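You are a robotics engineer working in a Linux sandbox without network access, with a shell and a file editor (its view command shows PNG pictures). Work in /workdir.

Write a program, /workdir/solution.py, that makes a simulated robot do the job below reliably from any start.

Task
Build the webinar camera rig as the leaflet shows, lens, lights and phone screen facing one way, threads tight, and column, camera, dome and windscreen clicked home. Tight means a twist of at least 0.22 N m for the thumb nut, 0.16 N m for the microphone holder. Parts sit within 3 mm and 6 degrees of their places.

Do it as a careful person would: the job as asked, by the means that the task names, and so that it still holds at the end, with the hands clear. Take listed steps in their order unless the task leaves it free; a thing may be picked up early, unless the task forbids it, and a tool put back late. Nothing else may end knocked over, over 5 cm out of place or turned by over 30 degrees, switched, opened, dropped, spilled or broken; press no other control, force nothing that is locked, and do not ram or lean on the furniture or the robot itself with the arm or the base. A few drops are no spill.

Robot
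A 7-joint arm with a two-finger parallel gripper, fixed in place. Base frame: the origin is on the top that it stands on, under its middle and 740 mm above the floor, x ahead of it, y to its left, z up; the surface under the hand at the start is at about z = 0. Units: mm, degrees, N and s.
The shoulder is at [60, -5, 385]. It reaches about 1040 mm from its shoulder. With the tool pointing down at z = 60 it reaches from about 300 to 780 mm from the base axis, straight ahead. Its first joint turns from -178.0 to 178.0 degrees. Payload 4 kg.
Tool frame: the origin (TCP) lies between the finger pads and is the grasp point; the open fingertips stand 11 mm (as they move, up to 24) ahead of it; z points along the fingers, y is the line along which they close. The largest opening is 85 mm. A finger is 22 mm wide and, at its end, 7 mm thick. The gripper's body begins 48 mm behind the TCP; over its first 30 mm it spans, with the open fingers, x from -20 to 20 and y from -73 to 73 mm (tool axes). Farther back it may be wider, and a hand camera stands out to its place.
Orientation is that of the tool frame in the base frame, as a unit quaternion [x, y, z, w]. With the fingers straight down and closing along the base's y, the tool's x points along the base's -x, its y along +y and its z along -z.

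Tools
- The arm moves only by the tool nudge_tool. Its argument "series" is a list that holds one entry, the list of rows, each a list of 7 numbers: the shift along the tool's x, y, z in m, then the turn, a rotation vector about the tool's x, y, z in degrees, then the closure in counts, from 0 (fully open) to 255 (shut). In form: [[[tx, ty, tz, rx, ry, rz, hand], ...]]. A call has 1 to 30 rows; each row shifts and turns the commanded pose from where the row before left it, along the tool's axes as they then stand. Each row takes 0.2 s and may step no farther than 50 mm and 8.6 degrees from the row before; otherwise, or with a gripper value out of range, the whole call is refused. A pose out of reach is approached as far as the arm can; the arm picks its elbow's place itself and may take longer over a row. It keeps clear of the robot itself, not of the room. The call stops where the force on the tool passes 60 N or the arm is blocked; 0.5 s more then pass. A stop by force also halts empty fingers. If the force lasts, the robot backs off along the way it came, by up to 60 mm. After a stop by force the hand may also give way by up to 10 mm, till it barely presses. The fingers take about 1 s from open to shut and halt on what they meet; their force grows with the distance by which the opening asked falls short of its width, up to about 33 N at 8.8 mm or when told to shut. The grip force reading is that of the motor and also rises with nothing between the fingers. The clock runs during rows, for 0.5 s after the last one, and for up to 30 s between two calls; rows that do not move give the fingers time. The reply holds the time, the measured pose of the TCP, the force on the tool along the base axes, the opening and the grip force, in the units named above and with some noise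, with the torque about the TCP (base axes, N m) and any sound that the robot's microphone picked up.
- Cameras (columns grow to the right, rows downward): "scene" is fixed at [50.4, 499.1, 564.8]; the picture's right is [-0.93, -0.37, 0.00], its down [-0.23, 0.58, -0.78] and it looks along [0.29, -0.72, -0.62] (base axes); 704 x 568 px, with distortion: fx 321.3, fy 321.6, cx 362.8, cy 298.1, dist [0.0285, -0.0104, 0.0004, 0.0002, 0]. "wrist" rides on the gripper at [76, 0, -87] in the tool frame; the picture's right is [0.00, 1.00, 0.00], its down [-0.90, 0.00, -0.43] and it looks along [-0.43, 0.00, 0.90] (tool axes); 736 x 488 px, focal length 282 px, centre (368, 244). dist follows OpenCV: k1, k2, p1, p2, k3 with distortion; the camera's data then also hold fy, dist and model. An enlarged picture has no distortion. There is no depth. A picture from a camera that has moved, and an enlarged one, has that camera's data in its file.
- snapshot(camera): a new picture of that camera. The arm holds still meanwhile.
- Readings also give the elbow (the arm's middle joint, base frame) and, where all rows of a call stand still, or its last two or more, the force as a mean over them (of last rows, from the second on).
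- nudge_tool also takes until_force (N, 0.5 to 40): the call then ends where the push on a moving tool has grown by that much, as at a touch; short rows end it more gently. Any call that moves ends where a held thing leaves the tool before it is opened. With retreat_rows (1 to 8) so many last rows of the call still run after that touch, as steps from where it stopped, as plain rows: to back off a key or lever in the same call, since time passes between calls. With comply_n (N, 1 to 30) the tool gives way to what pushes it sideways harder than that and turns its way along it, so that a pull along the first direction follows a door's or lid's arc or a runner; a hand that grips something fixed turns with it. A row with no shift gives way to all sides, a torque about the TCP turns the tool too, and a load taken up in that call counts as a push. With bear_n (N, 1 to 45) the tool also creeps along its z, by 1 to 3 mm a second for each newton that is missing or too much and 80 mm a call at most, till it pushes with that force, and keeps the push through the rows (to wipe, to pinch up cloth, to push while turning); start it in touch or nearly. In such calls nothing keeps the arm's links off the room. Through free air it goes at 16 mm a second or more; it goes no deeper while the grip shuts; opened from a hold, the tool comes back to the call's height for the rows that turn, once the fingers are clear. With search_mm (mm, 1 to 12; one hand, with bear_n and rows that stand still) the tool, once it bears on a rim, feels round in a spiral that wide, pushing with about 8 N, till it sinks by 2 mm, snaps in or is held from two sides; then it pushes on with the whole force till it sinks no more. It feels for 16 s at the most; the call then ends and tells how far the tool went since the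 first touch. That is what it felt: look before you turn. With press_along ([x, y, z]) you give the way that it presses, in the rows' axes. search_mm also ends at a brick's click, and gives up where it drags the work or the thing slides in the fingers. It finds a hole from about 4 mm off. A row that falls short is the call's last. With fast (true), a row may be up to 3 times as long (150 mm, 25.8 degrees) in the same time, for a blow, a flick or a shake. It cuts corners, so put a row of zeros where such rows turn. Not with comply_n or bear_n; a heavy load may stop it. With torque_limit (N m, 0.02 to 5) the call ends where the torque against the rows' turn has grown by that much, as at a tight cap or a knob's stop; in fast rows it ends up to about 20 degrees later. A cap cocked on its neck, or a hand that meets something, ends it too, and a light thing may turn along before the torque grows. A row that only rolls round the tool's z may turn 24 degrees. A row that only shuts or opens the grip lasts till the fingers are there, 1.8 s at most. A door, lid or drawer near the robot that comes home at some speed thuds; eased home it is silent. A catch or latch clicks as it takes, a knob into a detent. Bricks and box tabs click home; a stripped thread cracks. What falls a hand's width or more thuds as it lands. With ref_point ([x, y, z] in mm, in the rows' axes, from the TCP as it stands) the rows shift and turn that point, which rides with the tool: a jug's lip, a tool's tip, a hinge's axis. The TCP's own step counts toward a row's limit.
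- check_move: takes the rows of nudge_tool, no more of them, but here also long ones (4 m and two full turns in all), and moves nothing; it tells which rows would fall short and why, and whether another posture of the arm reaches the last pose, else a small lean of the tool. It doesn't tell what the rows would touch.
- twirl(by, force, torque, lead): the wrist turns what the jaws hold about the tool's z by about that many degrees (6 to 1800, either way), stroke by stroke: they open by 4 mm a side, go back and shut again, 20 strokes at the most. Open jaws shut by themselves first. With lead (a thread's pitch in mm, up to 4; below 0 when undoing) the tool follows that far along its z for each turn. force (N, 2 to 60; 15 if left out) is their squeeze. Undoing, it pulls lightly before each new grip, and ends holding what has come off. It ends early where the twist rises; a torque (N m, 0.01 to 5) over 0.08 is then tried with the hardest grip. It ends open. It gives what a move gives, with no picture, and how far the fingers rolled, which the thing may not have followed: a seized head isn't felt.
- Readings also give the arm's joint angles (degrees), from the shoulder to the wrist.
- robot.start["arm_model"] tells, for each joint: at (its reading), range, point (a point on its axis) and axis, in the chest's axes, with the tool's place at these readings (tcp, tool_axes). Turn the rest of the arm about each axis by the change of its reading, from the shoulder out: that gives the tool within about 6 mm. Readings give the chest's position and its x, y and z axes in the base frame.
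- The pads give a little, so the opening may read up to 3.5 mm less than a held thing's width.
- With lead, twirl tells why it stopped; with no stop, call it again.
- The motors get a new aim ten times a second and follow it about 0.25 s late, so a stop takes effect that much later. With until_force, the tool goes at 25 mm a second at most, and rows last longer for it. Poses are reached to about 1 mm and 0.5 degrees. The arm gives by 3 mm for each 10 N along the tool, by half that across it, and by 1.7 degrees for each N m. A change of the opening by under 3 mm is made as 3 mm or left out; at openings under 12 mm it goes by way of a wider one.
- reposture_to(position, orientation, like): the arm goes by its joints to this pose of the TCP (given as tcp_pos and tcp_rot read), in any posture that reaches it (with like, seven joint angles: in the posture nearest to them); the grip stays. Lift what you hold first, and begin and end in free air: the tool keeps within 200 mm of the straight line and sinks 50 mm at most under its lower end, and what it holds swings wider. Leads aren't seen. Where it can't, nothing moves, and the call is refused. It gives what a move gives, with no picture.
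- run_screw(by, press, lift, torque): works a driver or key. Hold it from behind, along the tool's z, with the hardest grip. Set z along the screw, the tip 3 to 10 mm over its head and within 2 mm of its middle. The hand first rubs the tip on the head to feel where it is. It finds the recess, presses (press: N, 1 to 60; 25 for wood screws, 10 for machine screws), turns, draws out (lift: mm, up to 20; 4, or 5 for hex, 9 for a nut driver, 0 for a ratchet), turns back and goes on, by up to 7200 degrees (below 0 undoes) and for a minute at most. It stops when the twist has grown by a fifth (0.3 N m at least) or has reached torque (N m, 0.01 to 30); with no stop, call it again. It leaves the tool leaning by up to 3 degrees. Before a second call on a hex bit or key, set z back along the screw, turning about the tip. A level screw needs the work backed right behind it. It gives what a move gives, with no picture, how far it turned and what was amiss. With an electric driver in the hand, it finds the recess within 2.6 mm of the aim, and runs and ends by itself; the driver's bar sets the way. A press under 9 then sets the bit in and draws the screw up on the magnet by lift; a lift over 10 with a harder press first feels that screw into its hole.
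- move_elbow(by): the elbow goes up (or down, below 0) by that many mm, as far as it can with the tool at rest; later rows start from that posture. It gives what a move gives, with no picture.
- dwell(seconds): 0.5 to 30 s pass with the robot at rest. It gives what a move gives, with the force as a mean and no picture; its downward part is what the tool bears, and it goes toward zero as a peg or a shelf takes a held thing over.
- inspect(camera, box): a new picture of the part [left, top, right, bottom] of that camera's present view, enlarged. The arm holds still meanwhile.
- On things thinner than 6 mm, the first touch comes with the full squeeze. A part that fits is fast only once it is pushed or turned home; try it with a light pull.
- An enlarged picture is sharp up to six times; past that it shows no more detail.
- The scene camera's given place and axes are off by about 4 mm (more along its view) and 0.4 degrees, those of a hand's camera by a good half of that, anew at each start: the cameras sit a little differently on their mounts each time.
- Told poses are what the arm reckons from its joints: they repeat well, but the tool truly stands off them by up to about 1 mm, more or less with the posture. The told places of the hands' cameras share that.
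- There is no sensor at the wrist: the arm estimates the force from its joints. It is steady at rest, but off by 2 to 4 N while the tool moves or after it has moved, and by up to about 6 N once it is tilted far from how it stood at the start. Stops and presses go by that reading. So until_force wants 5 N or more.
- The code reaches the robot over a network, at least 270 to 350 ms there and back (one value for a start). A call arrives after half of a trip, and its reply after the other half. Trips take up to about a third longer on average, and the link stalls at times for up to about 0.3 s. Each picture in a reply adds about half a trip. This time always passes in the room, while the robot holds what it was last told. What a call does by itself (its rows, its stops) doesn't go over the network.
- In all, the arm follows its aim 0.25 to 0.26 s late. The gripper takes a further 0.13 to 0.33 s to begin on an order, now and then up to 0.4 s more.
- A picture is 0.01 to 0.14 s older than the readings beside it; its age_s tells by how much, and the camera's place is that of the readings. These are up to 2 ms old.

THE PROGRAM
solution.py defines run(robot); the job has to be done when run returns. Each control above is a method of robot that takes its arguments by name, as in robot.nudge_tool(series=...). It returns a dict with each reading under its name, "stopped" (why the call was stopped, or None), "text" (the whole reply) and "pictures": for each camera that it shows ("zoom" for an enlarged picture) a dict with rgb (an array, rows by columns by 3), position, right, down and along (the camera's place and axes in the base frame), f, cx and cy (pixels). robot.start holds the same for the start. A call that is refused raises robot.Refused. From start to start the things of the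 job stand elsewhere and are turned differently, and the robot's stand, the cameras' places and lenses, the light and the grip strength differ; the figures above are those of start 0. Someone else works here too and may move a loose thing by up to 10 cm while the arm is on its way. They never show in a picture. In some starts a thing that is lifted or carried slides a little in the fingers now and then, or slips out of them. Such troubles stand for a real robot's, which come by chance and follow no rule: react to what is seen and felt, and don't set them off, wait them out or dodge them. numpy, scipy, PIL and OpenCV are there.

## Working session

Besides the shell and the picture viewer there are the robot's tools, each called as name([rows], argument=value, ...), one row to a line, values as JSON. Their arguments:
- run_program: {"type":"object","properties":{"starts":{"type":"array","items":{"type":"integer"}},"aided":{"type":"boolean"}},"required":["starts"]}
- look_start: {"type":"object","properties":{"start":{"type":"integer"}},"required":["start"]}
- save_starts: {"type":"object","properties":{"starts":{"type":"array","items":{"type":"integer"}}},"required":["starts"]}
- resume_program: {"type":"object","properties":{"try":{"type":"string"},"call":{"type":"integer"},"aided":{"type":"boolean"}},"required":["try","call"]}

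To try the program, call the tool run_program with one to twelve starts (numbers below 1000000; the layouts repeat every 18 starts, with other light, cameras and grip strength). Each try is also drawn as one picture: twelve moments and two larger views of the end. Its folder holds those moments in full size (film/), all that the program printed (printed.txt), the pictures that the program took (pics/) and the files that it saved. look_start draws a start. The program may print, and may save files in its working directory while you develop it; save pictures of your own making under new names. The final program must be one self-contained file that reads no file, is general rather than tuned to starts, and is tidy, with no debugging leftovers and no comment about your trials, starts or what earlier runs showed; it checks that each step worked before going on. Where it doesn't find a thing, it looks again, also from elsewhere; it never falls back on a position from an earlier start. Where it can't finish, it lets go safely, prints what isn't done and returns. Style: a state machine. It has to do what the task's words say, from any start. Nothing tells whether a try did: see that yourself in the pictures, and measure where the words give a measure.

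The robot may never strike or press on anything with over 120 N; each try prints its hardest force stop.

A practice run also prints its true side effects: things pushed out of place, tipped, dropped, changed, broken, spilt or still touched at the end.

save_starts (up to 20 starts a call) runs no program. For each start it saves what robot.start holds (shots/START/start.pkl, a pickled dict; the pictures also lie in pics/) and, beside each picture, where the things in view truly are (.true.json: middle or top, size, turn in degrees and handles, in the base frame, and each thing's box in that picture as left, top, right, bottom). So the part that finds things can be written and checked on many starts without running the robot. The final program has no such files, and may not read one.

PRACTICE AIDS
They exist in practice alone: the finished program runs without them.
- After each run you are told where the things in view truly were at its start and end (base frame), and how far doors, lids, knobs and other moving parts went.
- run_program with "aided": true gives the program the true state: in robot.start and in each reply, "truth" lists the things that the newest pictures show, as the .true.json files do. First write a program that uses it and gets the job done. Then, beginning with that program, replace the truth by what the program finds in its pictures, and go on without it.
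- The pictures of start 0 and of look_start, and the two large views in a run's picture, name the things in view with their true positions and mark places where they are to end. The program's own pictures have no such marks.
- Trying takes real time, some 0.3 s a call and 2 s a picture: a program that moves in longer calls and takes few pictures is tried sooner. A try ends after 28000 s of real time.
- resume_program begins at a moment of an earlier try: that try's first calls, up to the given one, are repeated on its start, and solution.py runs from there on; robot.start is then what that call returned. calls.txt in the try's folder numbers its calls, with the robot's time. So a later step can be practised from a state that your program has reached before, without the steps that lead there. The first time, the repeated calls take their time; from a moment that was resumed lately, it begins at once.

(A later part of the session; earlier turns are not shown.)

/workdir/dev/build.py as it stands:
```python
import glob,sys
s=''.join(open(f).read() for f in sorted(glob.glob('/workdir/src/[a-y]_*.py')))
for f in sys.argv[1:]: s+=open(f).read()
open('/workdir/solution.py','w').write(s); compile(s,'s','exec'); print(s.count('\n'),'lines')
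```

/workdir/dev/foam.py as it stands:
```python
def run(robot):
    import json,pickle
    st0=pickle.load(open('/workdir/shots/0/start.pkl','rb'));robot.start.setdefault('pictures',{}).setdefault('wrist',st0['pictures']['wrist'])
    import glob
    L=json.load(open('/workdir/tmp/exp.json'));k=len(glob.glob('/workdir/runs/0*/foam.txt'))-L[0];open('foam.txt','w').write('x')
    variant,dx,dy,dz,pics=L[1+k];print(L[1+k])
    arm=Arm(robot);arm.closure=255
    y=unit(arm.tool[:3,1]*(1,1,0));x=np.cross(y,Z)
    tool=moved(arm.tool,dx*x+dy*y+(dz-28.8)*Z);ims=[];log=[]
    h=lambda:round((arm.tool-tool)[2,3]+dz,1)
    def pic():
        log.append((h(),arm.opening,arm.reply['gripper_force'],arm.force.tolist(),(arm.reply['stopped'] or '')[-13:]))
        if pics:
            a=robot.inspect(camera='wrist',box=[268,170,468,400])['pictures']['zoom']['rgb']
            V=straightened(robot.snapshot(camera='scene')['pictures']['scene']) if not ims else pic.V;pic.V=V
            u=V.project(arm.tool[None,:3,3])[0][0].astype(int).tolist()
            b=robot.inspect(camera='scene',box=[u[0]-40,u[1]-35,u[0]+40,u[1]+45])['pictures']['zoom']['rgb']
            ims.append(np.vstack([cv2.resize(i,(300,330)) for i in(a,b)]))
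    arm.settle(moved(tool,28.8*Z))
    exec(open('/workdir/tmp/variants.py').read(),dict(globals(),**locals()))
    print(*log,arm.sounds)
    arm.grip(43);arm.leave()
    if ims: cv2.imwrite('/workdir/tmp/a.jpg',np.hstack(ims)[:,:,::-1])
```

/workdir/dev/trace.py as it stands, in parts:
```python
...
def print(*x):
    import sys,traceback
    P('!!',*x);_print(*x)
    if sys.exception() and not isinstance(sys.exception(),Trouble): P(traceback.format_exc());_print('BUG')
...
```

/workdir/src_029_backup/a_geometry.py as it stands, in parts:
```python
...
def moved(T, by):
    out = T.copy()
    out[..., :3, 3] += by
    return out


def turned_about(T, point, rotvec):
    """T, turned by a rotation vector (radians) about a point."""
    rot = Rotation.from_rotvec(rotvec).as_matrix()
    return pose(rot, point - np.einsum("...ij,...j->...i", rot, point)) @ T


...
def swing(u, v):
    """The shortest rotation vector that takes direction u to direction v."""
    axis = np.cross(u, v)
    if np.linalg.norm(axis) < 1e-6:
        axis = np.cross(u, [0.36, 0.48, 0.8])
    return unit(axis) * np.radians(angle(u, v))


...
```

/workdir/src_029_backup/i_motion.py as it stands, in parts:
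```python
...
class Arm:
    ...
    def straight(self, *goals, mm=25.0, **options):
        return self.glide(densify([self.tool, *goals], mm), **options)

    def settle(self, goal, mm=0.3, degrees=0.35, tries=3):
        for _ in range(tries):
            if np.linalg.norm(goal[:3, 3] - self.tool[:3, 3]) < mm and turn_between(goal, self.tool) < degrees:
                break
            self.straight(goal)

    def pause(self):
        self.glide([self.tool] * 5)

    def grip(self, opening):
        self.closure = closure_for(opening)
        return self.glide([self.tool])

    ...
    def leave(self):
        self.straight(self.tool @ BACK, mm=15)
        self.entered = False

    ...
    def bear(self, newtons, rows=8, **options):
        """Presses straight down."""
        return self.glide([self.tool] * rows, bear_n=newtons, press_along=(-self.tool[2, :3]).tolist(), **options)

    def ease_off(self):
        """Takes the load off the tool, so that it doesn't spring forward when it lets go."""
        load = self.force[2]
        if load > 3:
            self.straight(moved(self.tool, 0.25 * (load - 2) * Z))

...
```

```bash
cd /workdir && cat dev/t_foam.py | cut -c1-260; ls runs | tr '\n' ' '; grep -l "touch\|opened" runs/0[01]*/o.txt 2>/dev/null | head; for f in $(grep -l "^touch\|^start h" runs/0[01]*/o.txt); do echo $f; cut -c1-200 $f | head -30; done
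```

```text
STEPS[:]=[s for s in STEPS if s.kind in('holder','microphone','windscreen')]
Builder.bystanders=lambda s:[]
Builder.PATIENCE['setbacks']=3
_cg=Builder.check_grip
def check_grip(s):
    if s.part.kind==FOAM: P('  grip op',s.arm.opening,s.arm.reply['gripper_force'],s.arm.sounds,s.height())
    return _cg(s)
Builder.check_grip=check_grip
002_start13 003_start13 004_start12 004_start6 005_start12 005_start6 006_start13 007_start13 008_start0 008_start1 008_start2 008_start3 008_start4 008_start5 008_start6 008_start7 008_start8 009_start10 009_start11 009_start12 009_start13 009_start14 009_start15 009_start16 009_start17 009_start9 010_start15 011_start14 012_start14 012_start2 014_start0 014_start14 014_start2 014_start7 015_start0 015_start14 015_start3 015_start9 016_start19 016_start20 016_start23 016_start24 016_start25 016_start26 016_start28 016_start30 016_start32 016_start33 016_start34 016_start35 017_start36 017_start37 017_start38 017_start39 017_start40 017_start41 018_start42 018_start43 018_start44 018_start45 018_start46 018_start47 019_start42 019_start44 019_start45 019_start47 020_start42 020_start44 020_start45 020_start47 021_start42 022_start42 022_start43 022_start44 022_start45 022_start46 022_start47 023_start48 023_start49 023_start50 023_start51 023_start52 023_start53 024_start48 024_start49 024_start50 024_start51 024_start52 024_start53 025_start54 025_start55 025_start56 025_start57 025_start58 025_start59 026_start60 026_start61 026_start62 026_start63 026_start64 026_start73 027_start65 027_start66 027_start67 027_start68 027_start69 027_start70 028_start69 029_start71 029_start72 029_start74 029_start76 029_start84 029_start87 030_start50 031_start50 032_start50 033_start50 034_start50 035_start50 036_start50 037_start50 038_start50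 039_start50 040_start50 041_start50 runs/012_start14/o.txt
runs/012_start2/o.txt
```

```bash
cd /workdir && cat > tmp/variants.py <<'E'
if variant=='S':
    arm.straight(moved(tool,26.5*Z),mm=2);pic()
    r=arm.bear(9,search_mm=3.5);print(r['text'][-300:]);pic()
    arm.bear(15);pic()
    arm.bear(25);pic()
    arm.ease_off();pic()
E
echo '[12,["S",0,0,0,1]]' > tmp/exp.json; ls runs/0*/foam.txt | wc -l; grep -n "foam\|windscreen" runs/012_start14/o.txt | head -5; sed -n '/== windscreen/,$p' runs/012_start14/o.txt | cut -c1-200 | head -30
```

```text
12
95:!! Not done: dome, left light, right light, left diffuser, right diffuser, cradle, microphone, phone, windscreen
```

resume_program(try="024_start50", call=122)

```text
start 50: the program ran to its end; ended at 344 s after 18 calls; force stops 0; side effects: none; picture: runs/042_start50/film.png
truly, at the start (base frame, mm): crossbar middle [340.0, 457.0, 29.0], turned 180.0 degrees; thick washer middle [530.0, 460.0, 19.0], turned 180.0 degrees; video light middle [103.0, 391.0, 33.0], turned 155.0 degrees; diffuser middle [130.0, 465.0, 41.0], turned 180.0 degrees; video light middle [-27.0, 318.0, 20.0], turned 34.0 degrees; diffuser middle [20.0, 465.0, 41.0], turned 180.0 degrees; pencil microphone middle [683.0, 235.0, 52.0], turned -18.0 degrees; phone cradle middle [130.0, 260.0, 25.0], turned 180.0 degrees; pink phone middle [20.0, 260.0, 75.0], turned 180.0 degrees; square column middle [649.0, 376.0, 23.0], turned -8.0 degrees; thumb nut middle [587.0, 264.0, 17.0], turned 149.0 degrees; small camera middle [688.0, 492.0, 36.0], turned 103.0 degrees; signal dome middle [745.0, 427.0, 17.0], turned -149.0 degrees; microphone holder middle [600.0, 189.0, 28.0], turned 16.0 degrees; foam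 windscreen middle [768.0, 262.0, 24.0], turned -21.0 degrees; rig base middle [340.0, 300.0, 26.0], turned 180.0 degrees
truly, at the end (base frame, mm): crossbar middle [340.0, 457.0, 29.0], turned 180.0 degrees; thick washer middle [530.0, 460.0, 19.0], turned 180.0 degrees; video light middle [103.0, 392.0, 33.0], turned 155.0 degrees; diffuser middle [130.0, 465.0, 41.0], turned 180.0 degrees; video light middle [-27.0, 318.0, 20.0], turned 34.0 degrees; diffuser middle [20.0, 465.0, 41.0], turned 180.0 degrees; pencil microphone middle [426.0, 340.0, 84.0], turned -157.0 degrees; phone cradle middle [130.0, 260.0, 25.0], turned 180.0 degrees; pink phone middle [20.0, 260.0, 75.0], turned 180.0 degrees; square column middle [649.0, 376.0, 23.0], turned -8.0 degrees; thumb nut middle [587.0, 264.0, 17.0], turned 149.0 degrees; small camera middle [688.0, 492.0, 36.0], turned 103.0 degrees; signal dome middle [745.0, 427.0, 17.0], turned -149.0 degrees; microphone holder middle [425.0, 340.0, 44.0], turned 152.0 degrees; foam windscreen middle [425.0, 340.0, 124.0], turned -73.0 degrees; rig base middle [340.0, 300.0, 26.0], turned 180.0 degrees
['S', 0, 0, 0, 1]
 [86.9, 56.4, 46.4, 92.4, -10.5, 48.1, -93.3]
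elbow: [86.3, 352.1, 613.8]
joints allow a turn about the tool's z of: [120.0, -320.0]
the tool went since the first touch: [-0.9, -1.1, 0.0]
chest position: [0.1, -0.0, 384.6]
chest axes: [[1.0, 0.0, 0.0001], [0.0, 1.0, 0.0001], [-0.0001, -0.0001, 1.0]]
(np.float64(26.8), 17.2, 33.9, [-1.9, -1.0, 0.3], '') (np.float64(25.7), 17.2, 33.9, [1.3, 1.7, 8.0], '') (np.float64(25.5), 17.2, 33.7, [-0.5, 0.6, 15.8], '') (np.float64(25.0), 17.2, 33.3, [-0.9, 1.4, 23.2], '') (np.float64(25.5), 17.2, 33.7, [0.2, 1.6, 14.2], '') set()
```

View /workdir/tmp/a.jpg

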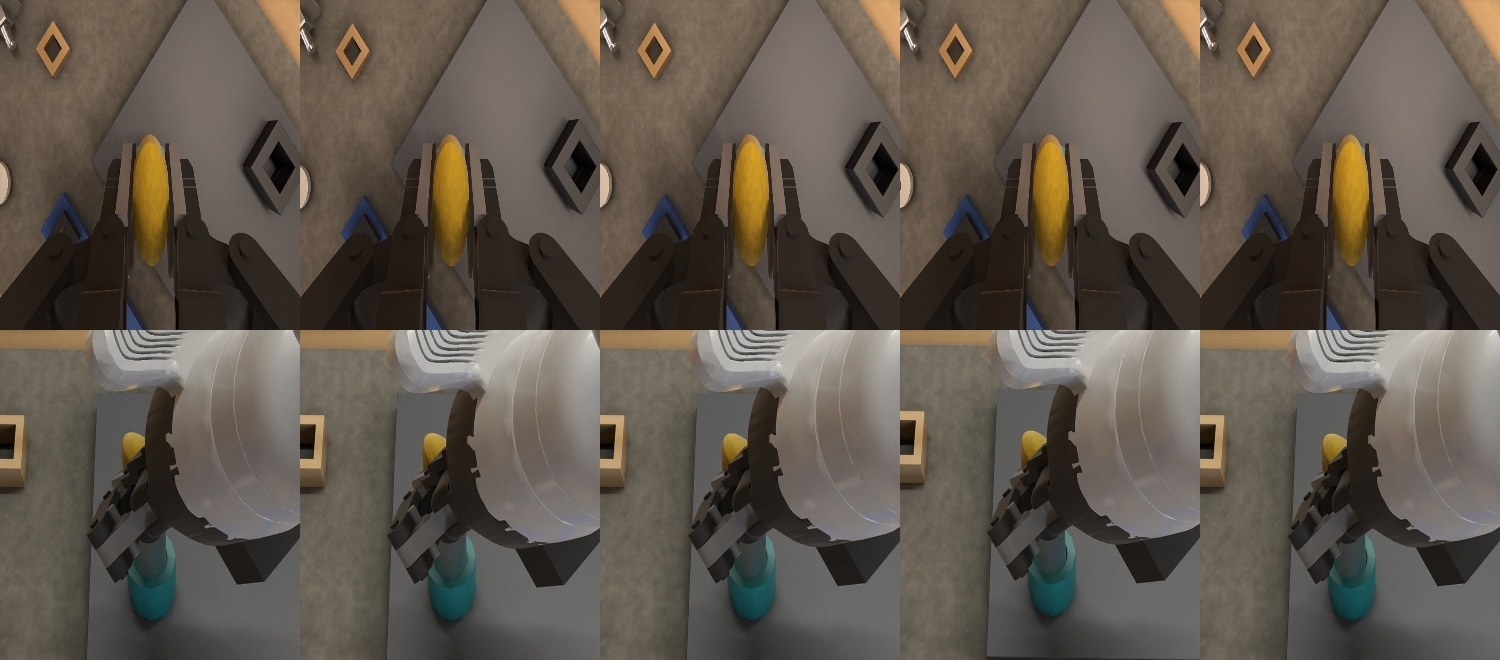

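```bash
cd /workdir && cat > tmp/variants.py <<'E'
if variant[0]=='Q':
    arm.straight(moved(tool,26.5*Z),mm=2);pic()
    arm.bear(variant[1],rows=10);pic()
    arm.grip(variant[2]);pic();arm.pause();pic()
E
Q='["Q",8,46]'; echo "[13,[$Q,2,0,0,0],[$Q,-2,1,0,0],[$Q,0,-1.5,0,0],[$Q,0,0,0,0]]" > tmp/exp.json; sed -i 's/arm.grip(43);arm.leave()/arm.grip(max(43,arm.opening));arm.leave()/; s/h=lambda:round(/h=lambda:round(float(/; s/+dz,1)$/+dz),1)/' dev/foam.py; python3 dev/build.py dev/foam.py; grep -n "h=lambda" dev/foam.py; ls runs/0*/foam.txt | wc -l
```

```text
2968 lines
12:    h=lambda:round(float((arm.tool-tool)[2,3]+dz),1)
13
```

resume_program(try="024_start50", call=122)

```text
start 50: the program ran to its end; ended at 324 s after 9 calls; force stops 0; side effects: none; picture: runs/043_start50/film.png
truly, at the start (base frame, mm): crossbar middle [340.0, 457.0, 29.0], turned 180.0 degrees; thick washer middle [530.0, 460.0, 19.0], turned 180.0 degrees; video light middle [103.0, 391.0, 33.0], turned 155.0 degrees; diffuser middle [130.0, 465.0, 41.0], turned 180.0 degrees; video light middle [-27.0, 318.0, 20.0], turned 34.0 degrees; diffuser middle [20.0, 465.0, 41.0], turned 180.0 degrees; pencil microphone middle [683.0, 235.0, 52.0], turned -18.0 degrees; phone cradle middle [130.0, 260.0, 25.0], turned 180.0 degrees; pink phone middle [20.0, 260.0, 75.0], turned 180.0 degrees; square column middle [649.0, 376.0, 23.0], turned -8.0 degrees; thumb nut middle [587.0, 264.0, 17.0], turned 149.0 degrees; small camera middle [688.0, 492.0, 36.0], turned 103.0 degrees; signal dome middle [745.0, 427.0, 17.0], turned -149.0 degrees; microphone holder middle [600.0, 189.0, 28.0], turned 16.0 degrees; foam windscreen middle [768.0, 262.0, 24.0],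 turned -21.0 degrees; rig base middle [340.0, 300.0, 26.0], turned 180.0 degrees
truly, at the end (base frame, mm): crossbar middle [340.0, 457.0, 29.0], turned 180.0 degrees; thick washer middle [530.0, 460.0, 19.0], turned 180.0 degrees; video light middle [103.0, 392.0, 33.0], turned 155.0 degrees; diffuser middle [130.0, 465.0, 41.0], turned 180.0 degrees; video light middle [-27.0, 318.0, 20.0], turned 34.0 degrees; diffuser middle [20.0, 465.0, 41.0], turned 180.0 degrees; phone cradle middle [130.0, 260.0, 25.0], turned 180.0 degrees; pink phone middle [20.0, 260.0, 75.0], turned 180.0 degrees; square column middle [649.0, 376.0, 23.0], turned -8.0 degrees; thumb nut middle [587.0, 264.0, 17.0], turned 149.0 degrees; small camera middle [688.0, 492.0, 36.0], turned 103.0 degrees; signal dome middle [745.0, 427.0, 17.0], turned -149.0 degrees; microphone holder middle [425.0, 340.0, 44.0], turned 152.0 degrees; foam windscreen middle [425.0, 345.0, 142.0], turned -63.0 degrees; rig base middle [340.0, 300.0, 26.0], turned -180.0 degrees; rig parts board middle [340.0, 345.0, 15.0], turned 180.0 degrees
[['Q', 8, 46], 2, 0, 0, 0]
(26.6, 17.2, 34.2, [-1.6, -0.2, 1.4], '') (25.5, 17.2, 33.7, [-1.8, -0.2, 9.4], '') (25.6, 46.0, 0.1, [-1.5, -0.4, 1.0], '') (25.6, 46.0, 0.0, [-1.6, -0.5, 1.2], '') set()
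```

resume_program(try="024_start50", call=122)

```text
start 50: the program ran to its end; ended at 324 s after 9 calls; force stops 0; side effects: none; picture: runs/044_start50/film.png
truly, at the start (base frame, mm): crossbar middle [340.0, 457.0, 29.0], turned 180.0 degrees; thick washer middle [530.0, 460.0, 19.0], turned 180.0 degrees; video light middle [103.0, 391.0, 33.0], turned 155.0 degrees; diffuser middle [130.0, 465.0, 41.0], turned 180.0 degrees; video light middle [-27.0, 318.0, 20.0], turned 34.0 degrees; diffuser middle [20.0, 465.0, 41.0], turned 180.0 degrees; pencil microphone middle [683.0, 235.0, 52.0], turned -18.0 degrees; phone cradle middle [130.0, 260.0, 25.0], turned 180.0 degrees; pink phone middle [20.0, 260.0, 75.0], turned 180.0 degrees; square column middle [649.0, 376.0, 23.0], turned -8.0 degrees; thumb nut middle [587.0, 264.0, 17.0], turned 149.0 degrees; small camera middle [688.0, 492.0, 36.0], turned 103.0 degrees; signal dome middle [745.0, 427.0, 17.0], turned -149.0 degrees; microphone holder middle [600.0, 189.0, 28.0], turned 16.0 degrees; foam windscreen middle [768.0, 262.0, 24.0], turned -21.0 degrees; rig base middle [340.0, 300.0, 26.0], turned 180.0 degrees
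truly, at the end (base frame, mm): crossbar middle [340.0, 457.0, 29.0], turned 180.0 degrees; thick washer middle [530.0, 460.0, 19.0], turned 180.0 degrees; video light middle [103.0, 392.0, 33.0], turned 155.0 degrees; diffuser middle [130.0, 465.0, 41.0], turned 180.0 degrees; video light middle [-27.0, 318.0, 20.0], turned 34.0 degrees; diffuser middle [20.0, 465.0, 41.0], turned 180.0 degrees; phone cradle middle [130.0, 260.0, 25.0], turned 180.0 degrees; pink phone middle [20.0, 260.0, 75.0], turned 180.0 degrees; square column middle [649.0, 376.0, 23.0], turned -8.0 degrees; thumb nut middle [587.0, 264.0, 17.0], turned 149.0 degrees; small camera middle [688.0, 492.0, 36.0], turned 103.0 degrees; signal dome middle [745.0, 427.0, 17.0], turned -149.0 degrees; microphone holder middle [425.0, 340.0, 44.0], turned 152.0 degrees; foam windscreen middle [430.0, 339.0, 142.0], turned -60.0 degrees; rig base middle [340.0, 300.0, 26.0], turned -180.0 degrees; rig parts board middle [340.0, 345.0, 15.0], turned 180.0 degrees
[['Q', 8, 46], -2, 1, 0, 0]
(26.7, 17.2, 33.4, [-1.1, -0.3, 1.0], '') (25.5, 17.2, 33.9, [-1.7, 0.5, 7.3], '') (25.5, 45.6, 0.0, [-1.3, -1.0, 1.0], '') (25.5, 45.6, 0.1, [-1.3, -1.1, 1.2], '') set()
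```

resume_program(try="024_start50", call=122)

```text
start 50: the program ran to its end; ended at 322 s after 7 calls; force stops 0; side effects: none; picture: runs/045_start50/film.png
truly, at the start (base frame, mm): crossbar middle [340.0, 457.0, 29.0], turned 180.0 degrees; thick washer middle [530.0, 460.0, 19.0], turned 180.0 degrees; video light middle [103.0, 391.0, 33.0], turned 155.0 degrees; diffuser middle [130.0, 465.0, 41.0], turned 180.0 degrees; video light middle [-27.0, 318.0, 20.0], turned 34.0 degrees; diffuser middle [20.0, 465.0, 41.0], turned 180.0 degrees; pencil microphone middle [683.0, 235.0, 52.0], turned -18.0 degrees; phone cradle middle [130.0, 260.0, 25.0], turned 180.0 degrees; pink phone middle [20.0, 260.0, 75.0], turned 180.0 degrees; square column middle [649.0, 376.0, 23.0], turned -8.0 degrees; thumb nut middle [587.0, 264.0, 17.0], turned 149.0 degrees; small camera middle [688.0, 492.0, 36.0], turned 103.0 degrees; signal dome middle [745.0, 427.0, 17.0], turned -149.0 degrees; microphone holder middle [600.0, 189.0, 28.0], turned 16.0 degrees; foam windscreen middle [768.0, 262.0, 24.0], turned -21.0 degrees; rig base middle [340.0, 300.0, 26.0], turned 180.0 degrees
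truly, at the end (base frame, mm): crossbar middle [340.0, 457.0, 29.0], turned 180.0 degrees; thick washer middle [530.0, 460.0, 19.0], turned 180.0 degrees; video light middle [103.0, 392.0, 33.0], turned 155.0 degrees; diffuser middle [130.0, 465.0, 41.0], turned 180.0 degrees; video light middle [-27.0, 318.0, 20.0], turned 34.0 degrees; diffuser middle [20.0, 465.0, 41.0], turned 180.0 degrees; phone cradle middle [130.0, 260.0, 25.0], turned 180.0 degrees; pink phone middle [20.0, 260.0, 75.0], turned 180.0 degrees; square column middle [649.0, 376.0, 23.0], turned -8.0 degrees; thumb nut middle [587.0, 264.0, 17.0], turned 149.0 degrees; small camera middle [688.0, 492.0, 36.0], turned 103.0 degrees; signal dome middle [745.0, 427.0, 17.0], turned -149.0 degrees; microphone holder middle [425.0, 340.0, 44.0], turned 152.0 degrees; foam windscreen middle [428.0, 342.0, 143.0], turned -63.0 degrees; rig base middle [340.0, 300.0, 26.0], turned -180.0 degrees; rig parts board middle [340.0, 345.0, 15.0], turned 180.0 degrees
[['Q', 8, 46], 0, -1.5, 0, 0]
(26.5, 17.2, 34.0, [-2.2, -1.3, 0.4], '') (25.6, 17.2, 33.8, [-2.1, -2.9, 8.4], '') (25.7, 45.6, 0.1, [-1.8, -1.7, -0.2], '') (25.7, 45.6, 0.0, [-1.9, -1.6, -0.1], '') set()
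```

```bash
cd /workdir && cat > tmp/variants.py <<'E'
if variant[0]=='Q':
    arm.straight(moved(tool,26.5*Z),mm=2);pic()
    arm.bear(variant[1],rows=10);pic()
    arm.grip(variant[2]);pic();arm.leave();arm.straight(moved(arm.tool,20*Z));arm.grip(0)
    T=turned_about(arm.tool,arm.tool[:3,3],swing(arm.tool[:3,2],-Z));T[:3,3]=(425.3+variant[3],340+variant[4],205);arm.straight(T);arm.settle(T);pic()
    arm.straight(moved(T,-21*Z),until_force=9);pic();print(arm.tool[2,3])
    arm.bear(16,rows=20);pic();print(arm.tool[2,3]);arm.leave()
E
echo '[16,[["Q",8,46,0,10],2,0,0,0],[["Q",8,46,10,-2],-2,1,0,0],[["Q",8,46,0,0],0,-1.5,0,0],[["Q",8,46,0,0],3,1,0,0]]' > tmp/exp.json; ls runs/0*/foam.txt | wc -l
```

```text
16
```

resume_program(try="024_start50", call=122)

```text
start 50: the program ran to its end; ended at 341 s after 18 calls; force stops 0; side effects: none; picture: runs/046_start50/film.png
truly, at the start (base frame, mm): crossbar middle [340.0, 457.0, 29.0], turned 180.0 degrees; thick washer middle [530.0, 460.0, 19.0], turned 180.0 degrees; video light middle [103.0, 391.0, 33.0], turned 155.0 degrees; diffuser middle [130.0, 465.0, 41.0], turned 180.0 degrees; video light middle [-27.0, 318.0, 20.0], turned 34.0 degrees; diffuser middle [20.0, 465.0, 41.0], turned 180.0 degrees; pencil microphone middle [683.0, 235.0, 52.0], turned -18.0 degrees; phone cradle middle [130.0, 260.0, 25.0], turned 180.0 degrees; pink phone middle [20.0, 260.0, 75.0], turned 180.0 degrees; square column middle [649.0, 376.0, 23.0], turned -8.0 degrees; thumb nut middle [587.0, 264.0, 17.0], turned 149.0 degrees; small camera middle [688.0, 492.0, 36.0], turned 103.0 degrees; signal dome middle [745.0, 427.0, 17.0], turned -149.0 degrees; microphone holder middle [600.0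, 189.0, 28.0], turned 16.0 degrees; foam windscreen middle [768.0, 262.0, 24.0], turned -21.0 degrees; rig base middle [340.0, 300.0, 26.0], turned 180.0 degrees
truly, at the end (base frame, mm): crossbar middle [340.0, 457.0, 29.0], turned 180.0 degrees; thick washer middle [530.0, 460.0, 19.0], turned 180.0 degrees; video light middle [103.0, 392.0, 33.0], turned 155.0 degrees; diffuser middle [130.0, 465.0, 41.0], turned 180.0 degrees; video light middle [-27.0, 318.0, 20.0], turned 34.0 degrees; diffuser middle [20.0, 465.0, 41.0], turned 180.0 degrees; pencil microphone middle [425.0, 339.0, 84.0], turned -159.0 degrees; phone cradle middle [130.0, 260.0, 25.0], turned 180.0 degrees; pink phone middle [20.0, 260.0, 75.0], turned 180.0 degrees; square column middle [649.0, 376.0, 23.0], turned -8.0 degrees; thumb nut middle [587.0, 264.0, 17.0], turned 149.0 degrees; small camera middle [688.0, 492.0, 36.0], turned 103.0 degrees; signal dome middle [745.0, 427.0, 17.0], turned -149.0 degrees; microphone holder middle [425.0, 340.0, 44.0], turned 152.0 degrees; foam windscreen middle [425.0, 339.0, 123.0], turned -68.0 degrees; rig base middle [340.0, 300.0, 26.0], turned -180.0 degrees
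[['Q', 8, 46, 0, 10], 2, 0, 0, 0]
186.3
166.9
(26.6, 17.2, 34.2, [-1.6, -0.2, 1.4], '') (25.5, 17.2, 33.7, [-1.8, -0.2, 9.4], '') (25.6, 46.0, 0.1, [-1.5, -0.4, 1.0], '') (77.1, 0.0, 27.3, [-0.7, -0.2, 0.0], '') (58.4, 0.0, 27.2, [0.8, 1.2, 5.5], '') (39.0, 0.0, 27.7, [-0.2, -0.6, 16.6], '') {'snap'}
```

resume_program(try="024_start50", call=122)

```text
start 50: the program ran to its end; ended at 341 s after 18 calls; force stops 0; side effects: none; picture: runs/047_start50/film.png
truly, at the start (base frame, mm): crossbar middle [340.0, 457.0, 29.0], turned 180.0 degrees; thick washer middle [530.0, 460.0, 19.0], turned 180.0 degrees; video light middle [103.0, 391.0, 33.0], turned 155.0 degrees; diffuser middle [130.0, 465.0, 41.0], turned 180.0 degrees; video light middle [-27.0, 318.0, 20.0], turned 34.0 degrees; diffuser middle [20.0, 465.0, 41.0], turned 180.0 degrees; pencil microphone middle [683.0, 235.0, 52.0], turned -18.0 degrees; phone cradle middle [130.0, 260.0, 25.0], turned 180.0 degrees; pink phone middle [20.0, 260.0, 75.0], turned 180.0 degrees; square column middle [649.0, 376.0, 23.0], turned -8.0 degrees; thumb nut middle [587.0, 264.0, 17.0], turned 149.0 degrees; small camera middle [688.0, 492.0, 36.0], turned 103.0 degrees; signal dome middle [745.0, 427.0, 17.0], turned -149.0 degrees; microphone holder middle [600.0, 189.0, 28.0], turned 16.0 degrees; foam windscreen middle [768.0, 262.0, 24.0], turned -21.0 degrees; rig base middle [340.0, 300.0, 26.0], turned 180.0 degrees
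truly, at the end (base frame, mm): crossbar middle [340.0, 457.0, 29.0], turned 180.0 degrees; thick washer middle [530.0, 460.0, 19.0], turned 180.0 degrees; video light middle [103.0, 392.0, 33.0], turned 155.0 degrees; diffuser middle [130.0, 465.0, 41.0], turned 180.0 degrees; video light middle [-27.0, 318.0, 20.0], turned 34.0 degrees; diffuser middle [20.0, 465.0, 41.0], turned 180.0 degrees; pencil microphone middle [425.0, 339.0, 84.0], turned -160.0 degrees; phone cradle middle [130.0, 260.0, 25.0], turned 180.0 degrees; pink phone middle [20.0, 260.0, 75.0], turned 180.0 degrees; square column middle [649.0, 376.0, 23.0], turned -8.0 degrees; thumb nut middle [587.0, 264.0, 17.0], turned 149.0 degrees; small camera middle [688.0, 492.0, 36.0], turned 103.0 degrees; signal dome middle [745.0, 427.0, 17.0], turned -149.0 degrees; microphone holder middle [425.0, 340.0, 44.0], turned 152.0 degrees; foam windscreen middle [499.0, 270.0, 26.0], turned 4.0 degrees; rig base middle [340.0, 300.0, 26.0], turned -180.0 degrees
[['Q', 8, 46, 10, -2], -2, 1, 0, 0]
183.7
152.3
(26.9, 17.2, 33.8, [-1.6, 0.3, 0.3], '') (25.4, 17.2, 34.0, [-2.7, -0.4, 6.8], '') (25.5, 45.6, 0.1, [-2.6, 0.2, 0.6], '') (77.8, 0.0, 24.6, [-0.4, 0.5, -0.6], '') (55.8, 0.0, 24.4, [-0.3, 2.3, 1.0], '') (24.4, 0.0, 23.9, [-2.5, -1.7, 15.5], '') set()
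```

resume_program(try="024_start50", call=122)

```text
start 50: the program ran to its end; ended at 338 s after 15 calls; force stops 0; side effects: none; picture: runs/048_start50/film.png
truly, at the start (base frame, mm): crossbar middle [340.0, 457.0, 29.0], turned 180.0 degrees; thick washer middle [530.0, 460.0, 19.0], turned 180.0 degrees; video light middle [103.0, 391.0, 33.0], turned 155.0 degrees; diffuser middle [130.0, 465.0, 41.0], turned 180.0 degrees; video light middle [-27.0, 318.0, 20.0], turned 34.0 degrees; diffuser middle [20.0, 465.0, 41.0], turned 180.0 degrees; pencil microphone middle [683.0, 235.0, 52.0], turned -18.0 degrees; phone cradle middle [130.0, 260.0, 25.0], turned 180.0 degrees; pink phone middle [20.0, 260.0, 75.0], turned 180.0 degrees; square column middle [649.0, 376.0, 23.0], turned -8.0 degrees; thumb nut middle [587.0, 264.0, 17.0], turned 149.0 degrees; small camera middle [688.0, 492.0, 36.0], turned 103.0 degrees; signal dome middle [745.0, 427.0, 17.0], turned -149.0 degrees; microphone holder middle [600.0, 189.0, 28.0], turned 16.0 degrees; foam windscreen middle [768.0, 262.0, 24.0], turned -21.0 degrees; rig base middle [340.0, 300.0, 26.0], turned 180.0 degrees
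truly, at the end (base frame, mm): crossbar middle [340.0, 457.0, 29.0], turned 180.0 degrees; thick washer middle [530.0, 460.0, 19.0], turned 180.0 degrees; video light middle [103.0, 392.0, 33.0], turned 155.0 degrees; diffuser middle [130.0, 465.0, 41.0], turned 180.0 degrees; video light middle [-27.0, 318.0, 20.0], turned 34.0 degrees; diffuser middle [20.0, 465.0, 41.0], turned 180.0 degrees; pencil microphone middle [425.0, 340.0, 84.0], turned -160.0 degrees; phone cradle middle [130.0, 260.0, 25.0], turned 180.0 degrees; pink phone middle [20.0, 260.0, 75.0], turned 180.0 degrees; square column middle [649.0, 376.0, 23.0], turned -8.0 degrees; thumb nut middle [587.0, 264.0, 17.0], turned 149.0 degrees; small camera middle [688.0, 492.0, 36.0], turned 103.0 degrees; signal dome middle [745.0, 427.0, 17.0], turned -149.0 degrees; microphone holder middle [425.0, 340.0, 44.0], turned 152.0 degrees; foam windscreen middle [425.0, 340.0, 123.0], turned -66.0 degrees; rig base middle [340.0, 300.0, 26.0], turned -180.0 degrees
[['Q', 8, 46, 0, 0], 0, -1.5, 0, 0]
183.9
167.3
(26.5, 17.2, 34.0, [-2.2, -1.3, 0.4], '') (25.6, 17.2, 33.8, [-2.1, -2.9, 8.4], '') (25.7, 45.6, 0.1, [-1.8, -1.7, -0.2], '') (77.3, 0.0, 24.4, [-0.1, 0.6, -1.0], '') (56.0, 0.0, 24.8, [-1.4, -0.1, 1.2], '') (39.4, 0.0, 24.8, [-2.4, -1.3, 16.0], '') {'snap'}
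```

resume_program(try="024_start50", call=122)

```text
start 50: the program ran to its end; ended at 340 s after 18 calls; force stops 0; side effects: none; picture: runs/049_start50/film.png
truly, at the start (base frame, mm): crossbar middle [340.0, 457.0, 29.0], turned 180.0 degrees; thick washer middle [530.0, 460.0, 19.0], turned 180.0 degrees; video light middle [103.0, 391.0, 33.0], turned 155.0 degrees; diffuser middle [130.0, 465.0, 41.0], turned 180.0 degrees; video light middle [-27.0, 318.0, 20.0], turned 34.0 degrees; diffuser middle [20.0, 465.0, 41.0], turned 180.0 degrees; pencil microphone middle [683.0, 235.0, 52.0], turned -18.0 degrees; phone cradle middle [130.0, 260.0, 25.0], turned 180.0 degrees; pink phone middle [20.0, 260.0, 75.0], turned 180.0 degrees; square column middle [649.0, 376.0, 23.0], turned -8.0 degrees; thumb nut middle [587.0, 264.0, 17.0], turned 149.0 degrees; small camera middle [688.0, 492.0, 36.0], turned 103.0 degrees; signal dome middle [745.0, 427.0, 17.0], turned -149.0 degrees; microphone holder middle [600.0, 189.0, 28.0], turned 16.0 degrees; foam windscreen middle [768.0, 262.0, 24.0], turned -21.0 degrees; rig base middle [340.0, 300.0, 26.0], turned 180.0 degrees
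truly, at the end (base frame, mm): crossbar middle [340.0, 457.0, 29.0], turned 180.0 degrees; thick washer middle [530.0, 460.0, 19.0], turned 180.0 degrees; video light middle [103.0, 392.0, 33.0], turned 155.0 degrees; diffuser middle [130.0, 465.0, 41.0], turned 180.0 degrees; video light middle [-27.0, 318.0, 20.0], turned 34.0 degrees; diffuser middle [20.0, 465.0, 41.0], turned 180.0 degrees; pencil microphone middle [425.0, 340.0, 84.0], turned -158.0 degrees; phone cradle middle [130.0, 260.0, 25.0], turned 180.0 degrees; pink phone middle [20.0, 260.0, 75.0], turned 180.0 degrees; square column middle [649.0, 376.0, 23.0], turned -8.0 degrees; thumb nut middle [587.0, 264.0, 17.0], turned 149.0 degrees; small camera middle [688.0, 492.0, 36.0], turned 103.0 degrees; signal dome middle [745.0, 427.0, 17.0], turned -149.0 degrees; microphone holder middle [425.0, 340.0, 44.0], turned 152.0 degrees; foam windscreen middle [425.0, 340.0, 123.0], turned -59.0 degrees; rig base middle [340.0, 300.0, 26.0], turned -180.0 degrees
[['Q', 8, 46, 0, 0], 3, 1, 0, 0]
187.1
168.0
(26.4, 17.2, 34.2, [-1.5, -0.5, 0.8], '') (25.6, 17.2, 34.3, [-1.6, 0.1, 7.0], '') (25.7, 46.0, 0.1, [-1.6, 0.3, 0.6], '') (77.7, 0.0, 27.3, [-0.9, 1.1, -0.5], '') (59.2, 0.0, 26.9, [0.6, 2.0, 5.9], '') (40.1, 0.0, 27.6, [1.1, -1.3, 15.3], '') {'snap'}
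```

```bash
cd /workdir && Q='["Q",8,46,0,0]'; echo "[20,[$Q,-2,1,0,0],[$Q,-3,-1.5,0,0],[[\"Q\",8,42,0,0],0.5,3,0,0]]" > tmp/exp.json; ls runs/0*/foam.txt | wc -l; sed -n '/def look_at_seat/,/def stray/p' src/k_bench.py; sed -n '/^def fit_held/,/^class /p' src/l_grasps.py; grep -n "FOAM" src/*.py
```

```text
20
    def look_at_seat(self, thing, seat, depth):
        """Fits a part that should be on its seat, or stuck on the way there; tells whether it is to be seen there."""
        shape, others, prior, foot = thing.shape, self.standing(thing), leeway([1.5, 1.5, 3], 3), np.zeros(3)
        views = [self.arm.photograph(thing.frame(12), tiles=2)]
        starts = [thing.pose] + [moved(seat, h * Z) for h in np.arange(4, depth + 3, 4)]
        if shape.radius > 60:
            starts += [seat @ turn(axis, degrees) for axis in (X, Y) for degrees in (3.5, -3.5)]
        for _ in range(2):
            views.append(self.go_and_look(self.room(), thing.frame(14), 170 + shape.radius, views, tiles=2))
            seated = refine(shape, seat, views, (2.5, 1.5, 1, 0.7), prior, blockers=others, pivot=foot)
            T, merit = best_fit(shape, seated, starts, views, prior, SLIGHT_LEAD, others, foot)
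            if merit > SEEN:
                thing.pose = right_way_round(thing.kind, T, self.evidence(views, T[:3, 3]), others)[0]
                thing.views = views
                return True
        return False

    def settle(self, thing, seat):
        """Fits a seated part once more, now that its height is known."""
        prior, others = leeway([0.7, 0.7, 0.15], [0.5, 0.5, 2]), self.standing(thing)
        thing.pose = refine(thing.shape, thing.pose, thing.views, (1, 0.7), prior, seat, others, np.zeros(3))
        thing.doubt()

    def stray(self, things):
def fit_held(shape, T, evidence, lead, askew=False, blockers=()):
    """The pose of a held part, and whether it has slid or swung between the pads since it was at T."""
    view, axes = evidence.view, evidence.view.tool[:3, :3]
    pads, closing = apply(view.tool, 10 * Z), axes[:, 1]
    down = unit(closing * closing[2] - Z + 0.05 * axes[:, 2])
    pivot, free = apply(inverse(T), pads), leeway([2, 0.4, 2], [1.5, 5, 1.5], axes)
    stayed = refine(shape, T, [view], (1.5, 1, 0.7), leeway([0.5, 0.4, 0.5], 1, axes), None, blockers, pivot)
    starts = [moved(T, mm * down) for mm in (0, 3.5, 7, 11, 16, -3.5)]
    starts += [turned_about(T, pads, np.radians(degrees) * closing) for degrees in (6, -6, 14, -14)]
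    fit, merit = best_fit(shape, stayed, starts, [view], free, lead, blockers, pivot)
    if fit is not stayed or lead < SURE_LEAD:  # it may have slid while the hand was turned another way
        starts = [moved(T, mm * apply(turn(closing, way), down)) for mm in (4, 8) for way in (-80, -40, 40, 80)]
        fit, merit = best_fit(shape, fit, starts, [view], free, SLIGHT_LEAD, blockers, pivot)
    if merit < SEEN + 0.1 or askew:
        freedom = np.diag([1.0] * 6 if askew else [1, 0.1, 1, 0.1, 1, 0.1]) @ np.kron(np.eye(2), axes.T)
        starts = np.array([turned_about(T, pads, np.radians(degrees) * closing) for degrees in range(-75, 76, 15)])
        starts = evolve(shape, starts, lambda tried, blur: scores(shape, tried, [evidence], blur),
                        COARSE_TO_FINE, freedom)[0]
        fit = best_fit(shape, fit, starts, [view], free, SURE_LEAD, blockers, pivot)[0]
    slid = fit is not stayed
    if shape.round:
        fit = pose(turned_about(T, T[:3, 3], swing(T[:3, 2], fit[:3, 2]))[:3, :3], fit[:3, 3])
    return fit, slid


class Site:
src/l_grasps.py:44:FOAM = "windscreen"
src/l_grasps.py:253:        self.empty = reach.width / (4 if start.kind == FOAM else 2) - 1  # fingers that are closer hold nothing
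src/l_grasps.py:438:        width = round(2 * self.part.shape.high[0] if self.part.kind == FOAM else arm.opening)
src/n_builder.py:90:        if self.part.kind == FOAM:
src/n_builder.py:167:        if not (move.empty if move.askew or part.kind == FOAM else 0.7 * move.width - 2) < arm.opening < move.width + 4:
src/n_builder.py:256:        return self.slip_on if step.kind == FOAM else self.insert
src/n_builder.py:323:        if part.kind == FOAM and height > 5:
```

resume_program(try="024_start50", call=122)

```text
start 50: the program ran to its end; ended at 341 s after 18 calls; force stops 0; side effects: none; picture: runs/050_start50/film.png
truly, at the start (base frame, mm): crossbar middle [340.0, 457.0, 29.0], turned 180.0 degrees; thick washer middle [530.0, 460.0, 19.0], turned 180.0 degrees; video light middle [103.0, 391.0, 33.0], turned 155.0 degrees; diffuser middle [130.0, 465.0, 41.0], turned 180.0 degrees; video light middle [-27.0, 318.0, 20.0], turned 34.0 degrees; diffuser middle [20.0, 465.0, 41.0], turned 180.0 degrees; pencil microphone middle [683.0, 235.0, 52.0], turned -18.0 degrees; phone cradle middle [130.0, 260.0, 25.0], turned 180.0 degrees; pink phone middle [20.0, 260.0, 75.0], turned 180.0 degrees; square column middle [649.0, 376.0, 23.0], turned -8.0 degrees; thumb nut middle [587.0, 264.0, 17.0], turned 149.0 degrees; small camera middle [688.0, 492.0, 36.0], turned 103.0 degrees; signal dome middle [745.0, 427.0, 17.0], turned -149.0 degrees; microphone holder middle [600.0, 189.0, 28.0], turned 16.0 degrees; foam windscreen middle [768.0, 262.0, 24.0], turned -21.0 degrees; rig base middle [340.0, 300.0, 26.0], turned 180.0 degrees
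truly, at the end (base frame, mm): crossbar middle [340.0, 457.0, 29.0], turned 180.0 degrees; thick washer middle [530.0, 460.0, 19.0], turned 180.0 degrees; video light middle [103.0, 392.0, 33.0], turned 155.0 degrees; diffuser middle [130.0, 465.0, 41.0], turned 180.0 degrees; video light middle [-27.0, 318.0, 20.0], turned 34.0 degrees; diffuser middle [20.0, 465.0, 41.0], turned 180.0 degrees; pencil microphone middle [425.0, 339.0, 84.0], turned -160.0 degrees; phone cradle middle [130.0, 260.0, 25.0], turned 180.0 degrees; pink phone middle [20.0, 260.0, 75.0], turned 180.0 degrees; square column middle [649.0, 376.0, 23.0], turned -8.0 degrees; thumb nut middle [587.0, 264.0, 17.0], turned 149.0 degrees; small camera middle [688.0, 492.0, 36.0], turned 103.0 degrees; signal dome middle [745.0, 427.0, 17.0], turned -149.0 degrees; microphone holder middle [425.0, 340.0, 44.0], turned 152.0 degrees; foam windscreen middle [499.0, 270.0, 26.0], turned 4.0 degrees; rig base middle [340.0, 300.0, 26.0], turned -180.0 degrees
[['Q', 8, 46, 0, 0], -2, 1, 0, 0]
183.6
152.4
(26.9, 17.2, 33.8, [-1.6, 0.3, 0.3], '') (25.4, 17.2, 34.0, [-2.7, -0.4, 6.8], '') (25.5, 45.6, 0.1, [-2.6, 0.3, 0.6], '') (77.3, 0.0, 24.4, [0.3, -0.2, -0.3], '') (55.7, 0.0, 24.3, [0.1, 2.3, 1.4], '') (24.5, 0.0, 24.8, [-2.4, -1.7, 16.1], '') set()
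```

resume_program(try="024_start50", call=122)

```text
start 50: the program ran to its end; ended at 338 s after 16 calls; force stops 0; side effects: none; picture: runs/051_start50/film.png
truly, at the start (base frame, mm): crossbar middle [340.0, 457.0, 29.0], turned 180.0 degrees; thick washer middle [530.0, 460.0, 19.0], turned 180.0 degrees; video light middle [103.0, 391.0, 33.0], turned 155.0 degrees; diffuser middle [130.0, 465.0, 41.0], turned 180.0 degrees; video light middle [-27.0, 318.0, 20.0], turned 34.0 degrees; diffuser middle [20.0, 465.0, 41.0], turned 180.0 degrees; pencil microphone middle [683.0, 235.0, 52.0], turned -18.0 degrees; phone cradle middle [130.0, 260.0, 25.0], turned 180.0 degrees; pink phone middle [20.0, 260.0, 75.0], turned 180.0 degrees; square column middle [649.0, 376.0, 23.0], turned -8.0 degrees; thumb nut middle [587.0, 264.0, 17.0], turned 149.0 degrees; small camera middle [688.0, 492.0, 36.0], turned 103.0 degrees; signal dome middle [745.0, 427.0, 17.0], turned -149.0 degrees; microphone holder middle [600.0, 189.0, 28.0], turned 16.0 degrees; foam windscreen middle [768.0, 262.0, 24.0], turned -21.0 degrees; rig base middle [340.0, 300.0, 26.0], turned 180.0 degrees
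truly, at the end (base frame, mm): crossbar middle [340.0, 457.0, 29.0], turned 180.0 degrees; thick washer middle [530.0, 460.0, 19.0], turned 180.0 degrees; video light middle [103.0, 392.0, 33.0], turned 155.0 degrees; diffuser middle [130.0, 465.0, 41.0], turned 180.0 degrees; video light middle [-27.0, 318.0, 20.0], turned 34.0 degrees; diffuser middle [20.0, 465.0, 41.0], turned 180.0 degrees; pencil microphone middle [425.0, 339.0, 84.0], turned -160.0 degrees; phone cradle middle [130.0, 260.0, 25.0], turned 180.0 degrees; pink phone middle [20.0, 260.0, 75.0], turned 180.0 degrees; square column middle [649.0, 376.0, 23.0], turned -8.0 degrees; thumb nut middle [587.0, 264.0, 17.0], turned 149.0 degrees; small camera middle [688.0, 492.0, 36.0], turned 103.0 degrees; signal dome middle [745.0, 427.0, 17.0], turned -149.0 degrees; microphone holder middle [425.0, 340.0, 44.0], turned 152.0 degrees; foam windscreen middle [594.0, 336.0, 26.0], turned -154.0 degrees; rig base middle [340.0, 300.0, 26.0], turned -180.0 degrees
[['Q', 8, 46, 0, 0], -3, -1.5, 0, 0]
184.1
152.4
(26.5, 17.2, 34.0, [-1.8, -1.2, 0.3], '') (25.6, 17.2, 33.8, [-1.9, -2.0, 7.9], '') (25.6, 45.6, 0.1, [-1.4, -1.2, 0.3], '') (76.9, 0.0, 24.6, [-0.8, 1.1, -0.6], '') (56.2, 0.0, 24.5, [0.2, 0.7, 0.1], '') (24.5, 0.0, 24.5, [-2.1, 1.3, 16.3], '') set()
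```

resume_program(try="024_start50", call=122)

```text
start 50: the program ran to its end; ended at 340 s after 16 calls; force stops 0; side effects: none; picture: runs/052_start50/film.png
truly, at the start (base frame, mm): crossbar middle [340.0, 457.0, 29.0], turned 180.0 degrees; thick washer middle [530.0, 460.0, 19.0], turned 180.0 degrees; video light middle [103.0, 391.0, 33.0], turned 155.0 degrees; diffuser middle [130.0, 465.0, 41.0], turned 180.0 degrees; video light middle [-27.0, 318.0, 20.0], turned 34.0 degrees; diffuser middle [20.0, 465.0, 41.0], turned 180.0 degrees; pencil microphone middle [683.0, 235.0, 52.0], turned -18.0 degrees; phone cradle middle [130.0, 260.0, 25.0], turned 180.0 degrees; pink phone middle [20.0, 260.0, 75.0], turned 180.0 degrees; square column middle [649.0, 376.0, 23.0], turned -8.0 degrees; thumb nut middle [587.0, 264.0, 17.0], turned 149.0 degrees; small camera middle [688.0, 492.0, 36.0], turned 103.0 degrees; signal dome middle [745.0, 427.0, 17.0], turned -149.0 degrees; microphone holder middle [600.0, 189.0, 28.0], turned 16.0 degrees; foam windscreen middle [768.0, 262.0, 24.0], turned -21.0 degrees; rig base middle [340.0, 300.0, 26.0], turned 180.0 degrees
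truly, at the end (base frame, mm): crossbar middle [340.0, 457.0, 29.0], turned 180.0 degrees; thick washer middle [530.0, 460.0, 19.0], turned 180.0 degrees; video light middle [103.0, 392.0, 33.0], turned 155.0 degrees; diffuser middle [130.0, 465.0, 41.0], turned 180.0 degrees; video light middle [-27.0, 318.0, 20.0], turned 34.0 degrees; diffuser middle [20.0, 465.0, 41.0], turned 180.0 degrees; pencil microphone middle [425.0, 340.0, 84.0], turned -159.0 degrees; phone cradle middle [130.0, 260.0, 25.0], turned 180.0 degrees; pink phone middle [20.0, 260.0, 75.0], turned 180.0 degrees; square column middle [649.0, 376.0, 23.0], turned -8.0 degrees; thumb nut middle [587.0, 264.0, 17.0], turned 149.0 degrees; small camera middle [688.0, 492.0, 36.0], turned 103.0 degrees; signal dome middle [745.0, 427.0, 17.0], turned -149.0 degrees; microphone holder middle [425.0, 340.0, 44.0], turned 152.0 degrees; foam windscreen middle [425.0, 340.0, 123.0], turned -69.0 degrees; rig base middle [340.0, 300.0, 26.0], turned -180.0 degrees
[['Q', 8, 42, 0, 0], 0.5, 3, 0, 0]
185.4
167.3
(26.7, 17.2, 34.0, [-0.8, -0.2, 0.7], '') (26.2, 17.2, 33.8, [-1.2, -0.9, 7.6], '') (26.5, 41.6, 0.1, [-0.8, -1.2, 0.5], '') (76.7, 0.0, 26.7, [-0.5, -0.8, -0.1], '') (57.5, 0.0, 24.2, [-0.8, 1.1, 3.1], '') (39.4, 0.0, 27.7, [-3.3, -1.2, 16.0], '') {'snap'}
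```

```bash
cd /workdir && sed -i 's/arm.grip(variant\[2\]);pic();arm.leave()/[(arm.grip(o),pic()) for o in variant[2]];arm.leave()/' tmp/variants.py; Q='["Q",8,[46,35,46],0,0]'; echo "[23,[$Q,-2,1,0,1],[$Q,-3,-1.5,0,0],[$Q,3,1,0,0]]" > tmp/exp.json; ls runs/0*/foam.txt | wc -l
```

```text
23
```

resume_program(try="024_start50", call=122)

```text
start 50: the program ran to its end; ended at 351 s after 37 calls; force stops 0; side effects: none; picture: runs/053_start50/film.png
truly, at the start (base frame, mm): crossbar middle [340.0, 457.0, 29.0], turned 180.0 degrees; thick washer middle [530.0, 460.0, 19.0], turned 180.0 degrees; video light middle [103.0, 391.0, 33.0], turned 155.0 degrees; diffuser middle [130.0, 465.0, 41.0], turned 180.0 degrees; video light middle [-27.0, 318.0, 20.0], turned 34.0 degrees; diffuser middle [20.0, 465.0, 41.0], turned 180.0 degrees; pencil microphone middle [683.0, 235.0, 52.0], turned -18.0 degrees; phone cradle middle [130.0, 260.0, 25.0], turned 180.0 degrees; pink phone middle [20.0, 260.0, 75.0], turned 180.0 degrees; square column middle [649.0, 376.0, 23.0], turned -8.0 degrees; thumb nut middle [587.0, 264.0, 17.0], turned 149.0 degrees; small camera middle [688.0, 492.0, 36.0], turned 103.0 degrees; signal dome middle [745.0, 427.0, 17.0], turned -149.0 degrees; microphone holder middle [600.0, 189.0, 28.0], turned 16.0 degrees; foam windscreen middle [768.0, 262.0, 24.0], turned -21.0 degrees; rig base middle [340.0, 300.0, 26.0], turned 180.0 degrees
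truly, at the end (base frame, mm): crossbar middle [340.0, 457.0, 29.0], turned 180.0 degrees; thick washer middle [530.0, 460.0, 19.0], turned 180.0 degrees; video light middle [103.0, 392.0, 33.0], turned 155.0 degrees; diffuser middle [130.0, 465.0, 41.0], turned 180.0 degrees; video light middle [-27.0, 318.0, 20.0], turned 34.0 degrees; diffuser middle [20.0, 465.0, 41.0], turned 180.0 degrees; pencil microphone middle [426.0, 339.0, 84.0], turned -160.0 degrees; phone cradle middle [130.0, 260.0, 25.0], turned 180.0 degrees; pink phone middle [20.0, 260.0, 75.0], turned 180.0 degrees; square column middle [649.0, 376.0, 23.0], turned -8.0 degrees; thumb nut middle [587.0, 264.0, 17.0], turned 149.0 degrees; small camera middle [688.0, 492.0, 36.0], turned 103.0 degrees; signal dome middle [745.0, 427.0, 17.0], turned -149.0 degrees; microphone holder middle [425.0, 340.0, 44.0], turned 152.0 degrees; foam windscreen middle [498.0, 269.0, 26.0], turned 67.0 degrees; rig base middle [340.0, 300.0, 26.0], turned -180.0 degrees
[['Q', 8, [46, 35, 46], 0, 0], -2, 1, 0, 1]
183.6
152.4
(26.7, 17.2, 33.4, [-1.1, -0.3, 1.0], '') (25.7, 17.2, 33.3, [-1.2, -1.0, 8.2], '') (25.8, 45.6, 0.1, [-0.9, -0.9, 0.4], '') (25.8, 34.9, 0.0, [-1.0, -1.0, 0.4], '') (25.8, 45.6, 0.0, [-1.0, -0.9, 0.3], '') (76.9, 0.0, 24.2, [0.6, 0.2, 0.3], '') (55.7, 0.0, 24.4, [0.3, 0.4, 1.4], '') (24.5, 0.0, 23.9, [-2.3, -1.7, 15.7], '') set()
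```

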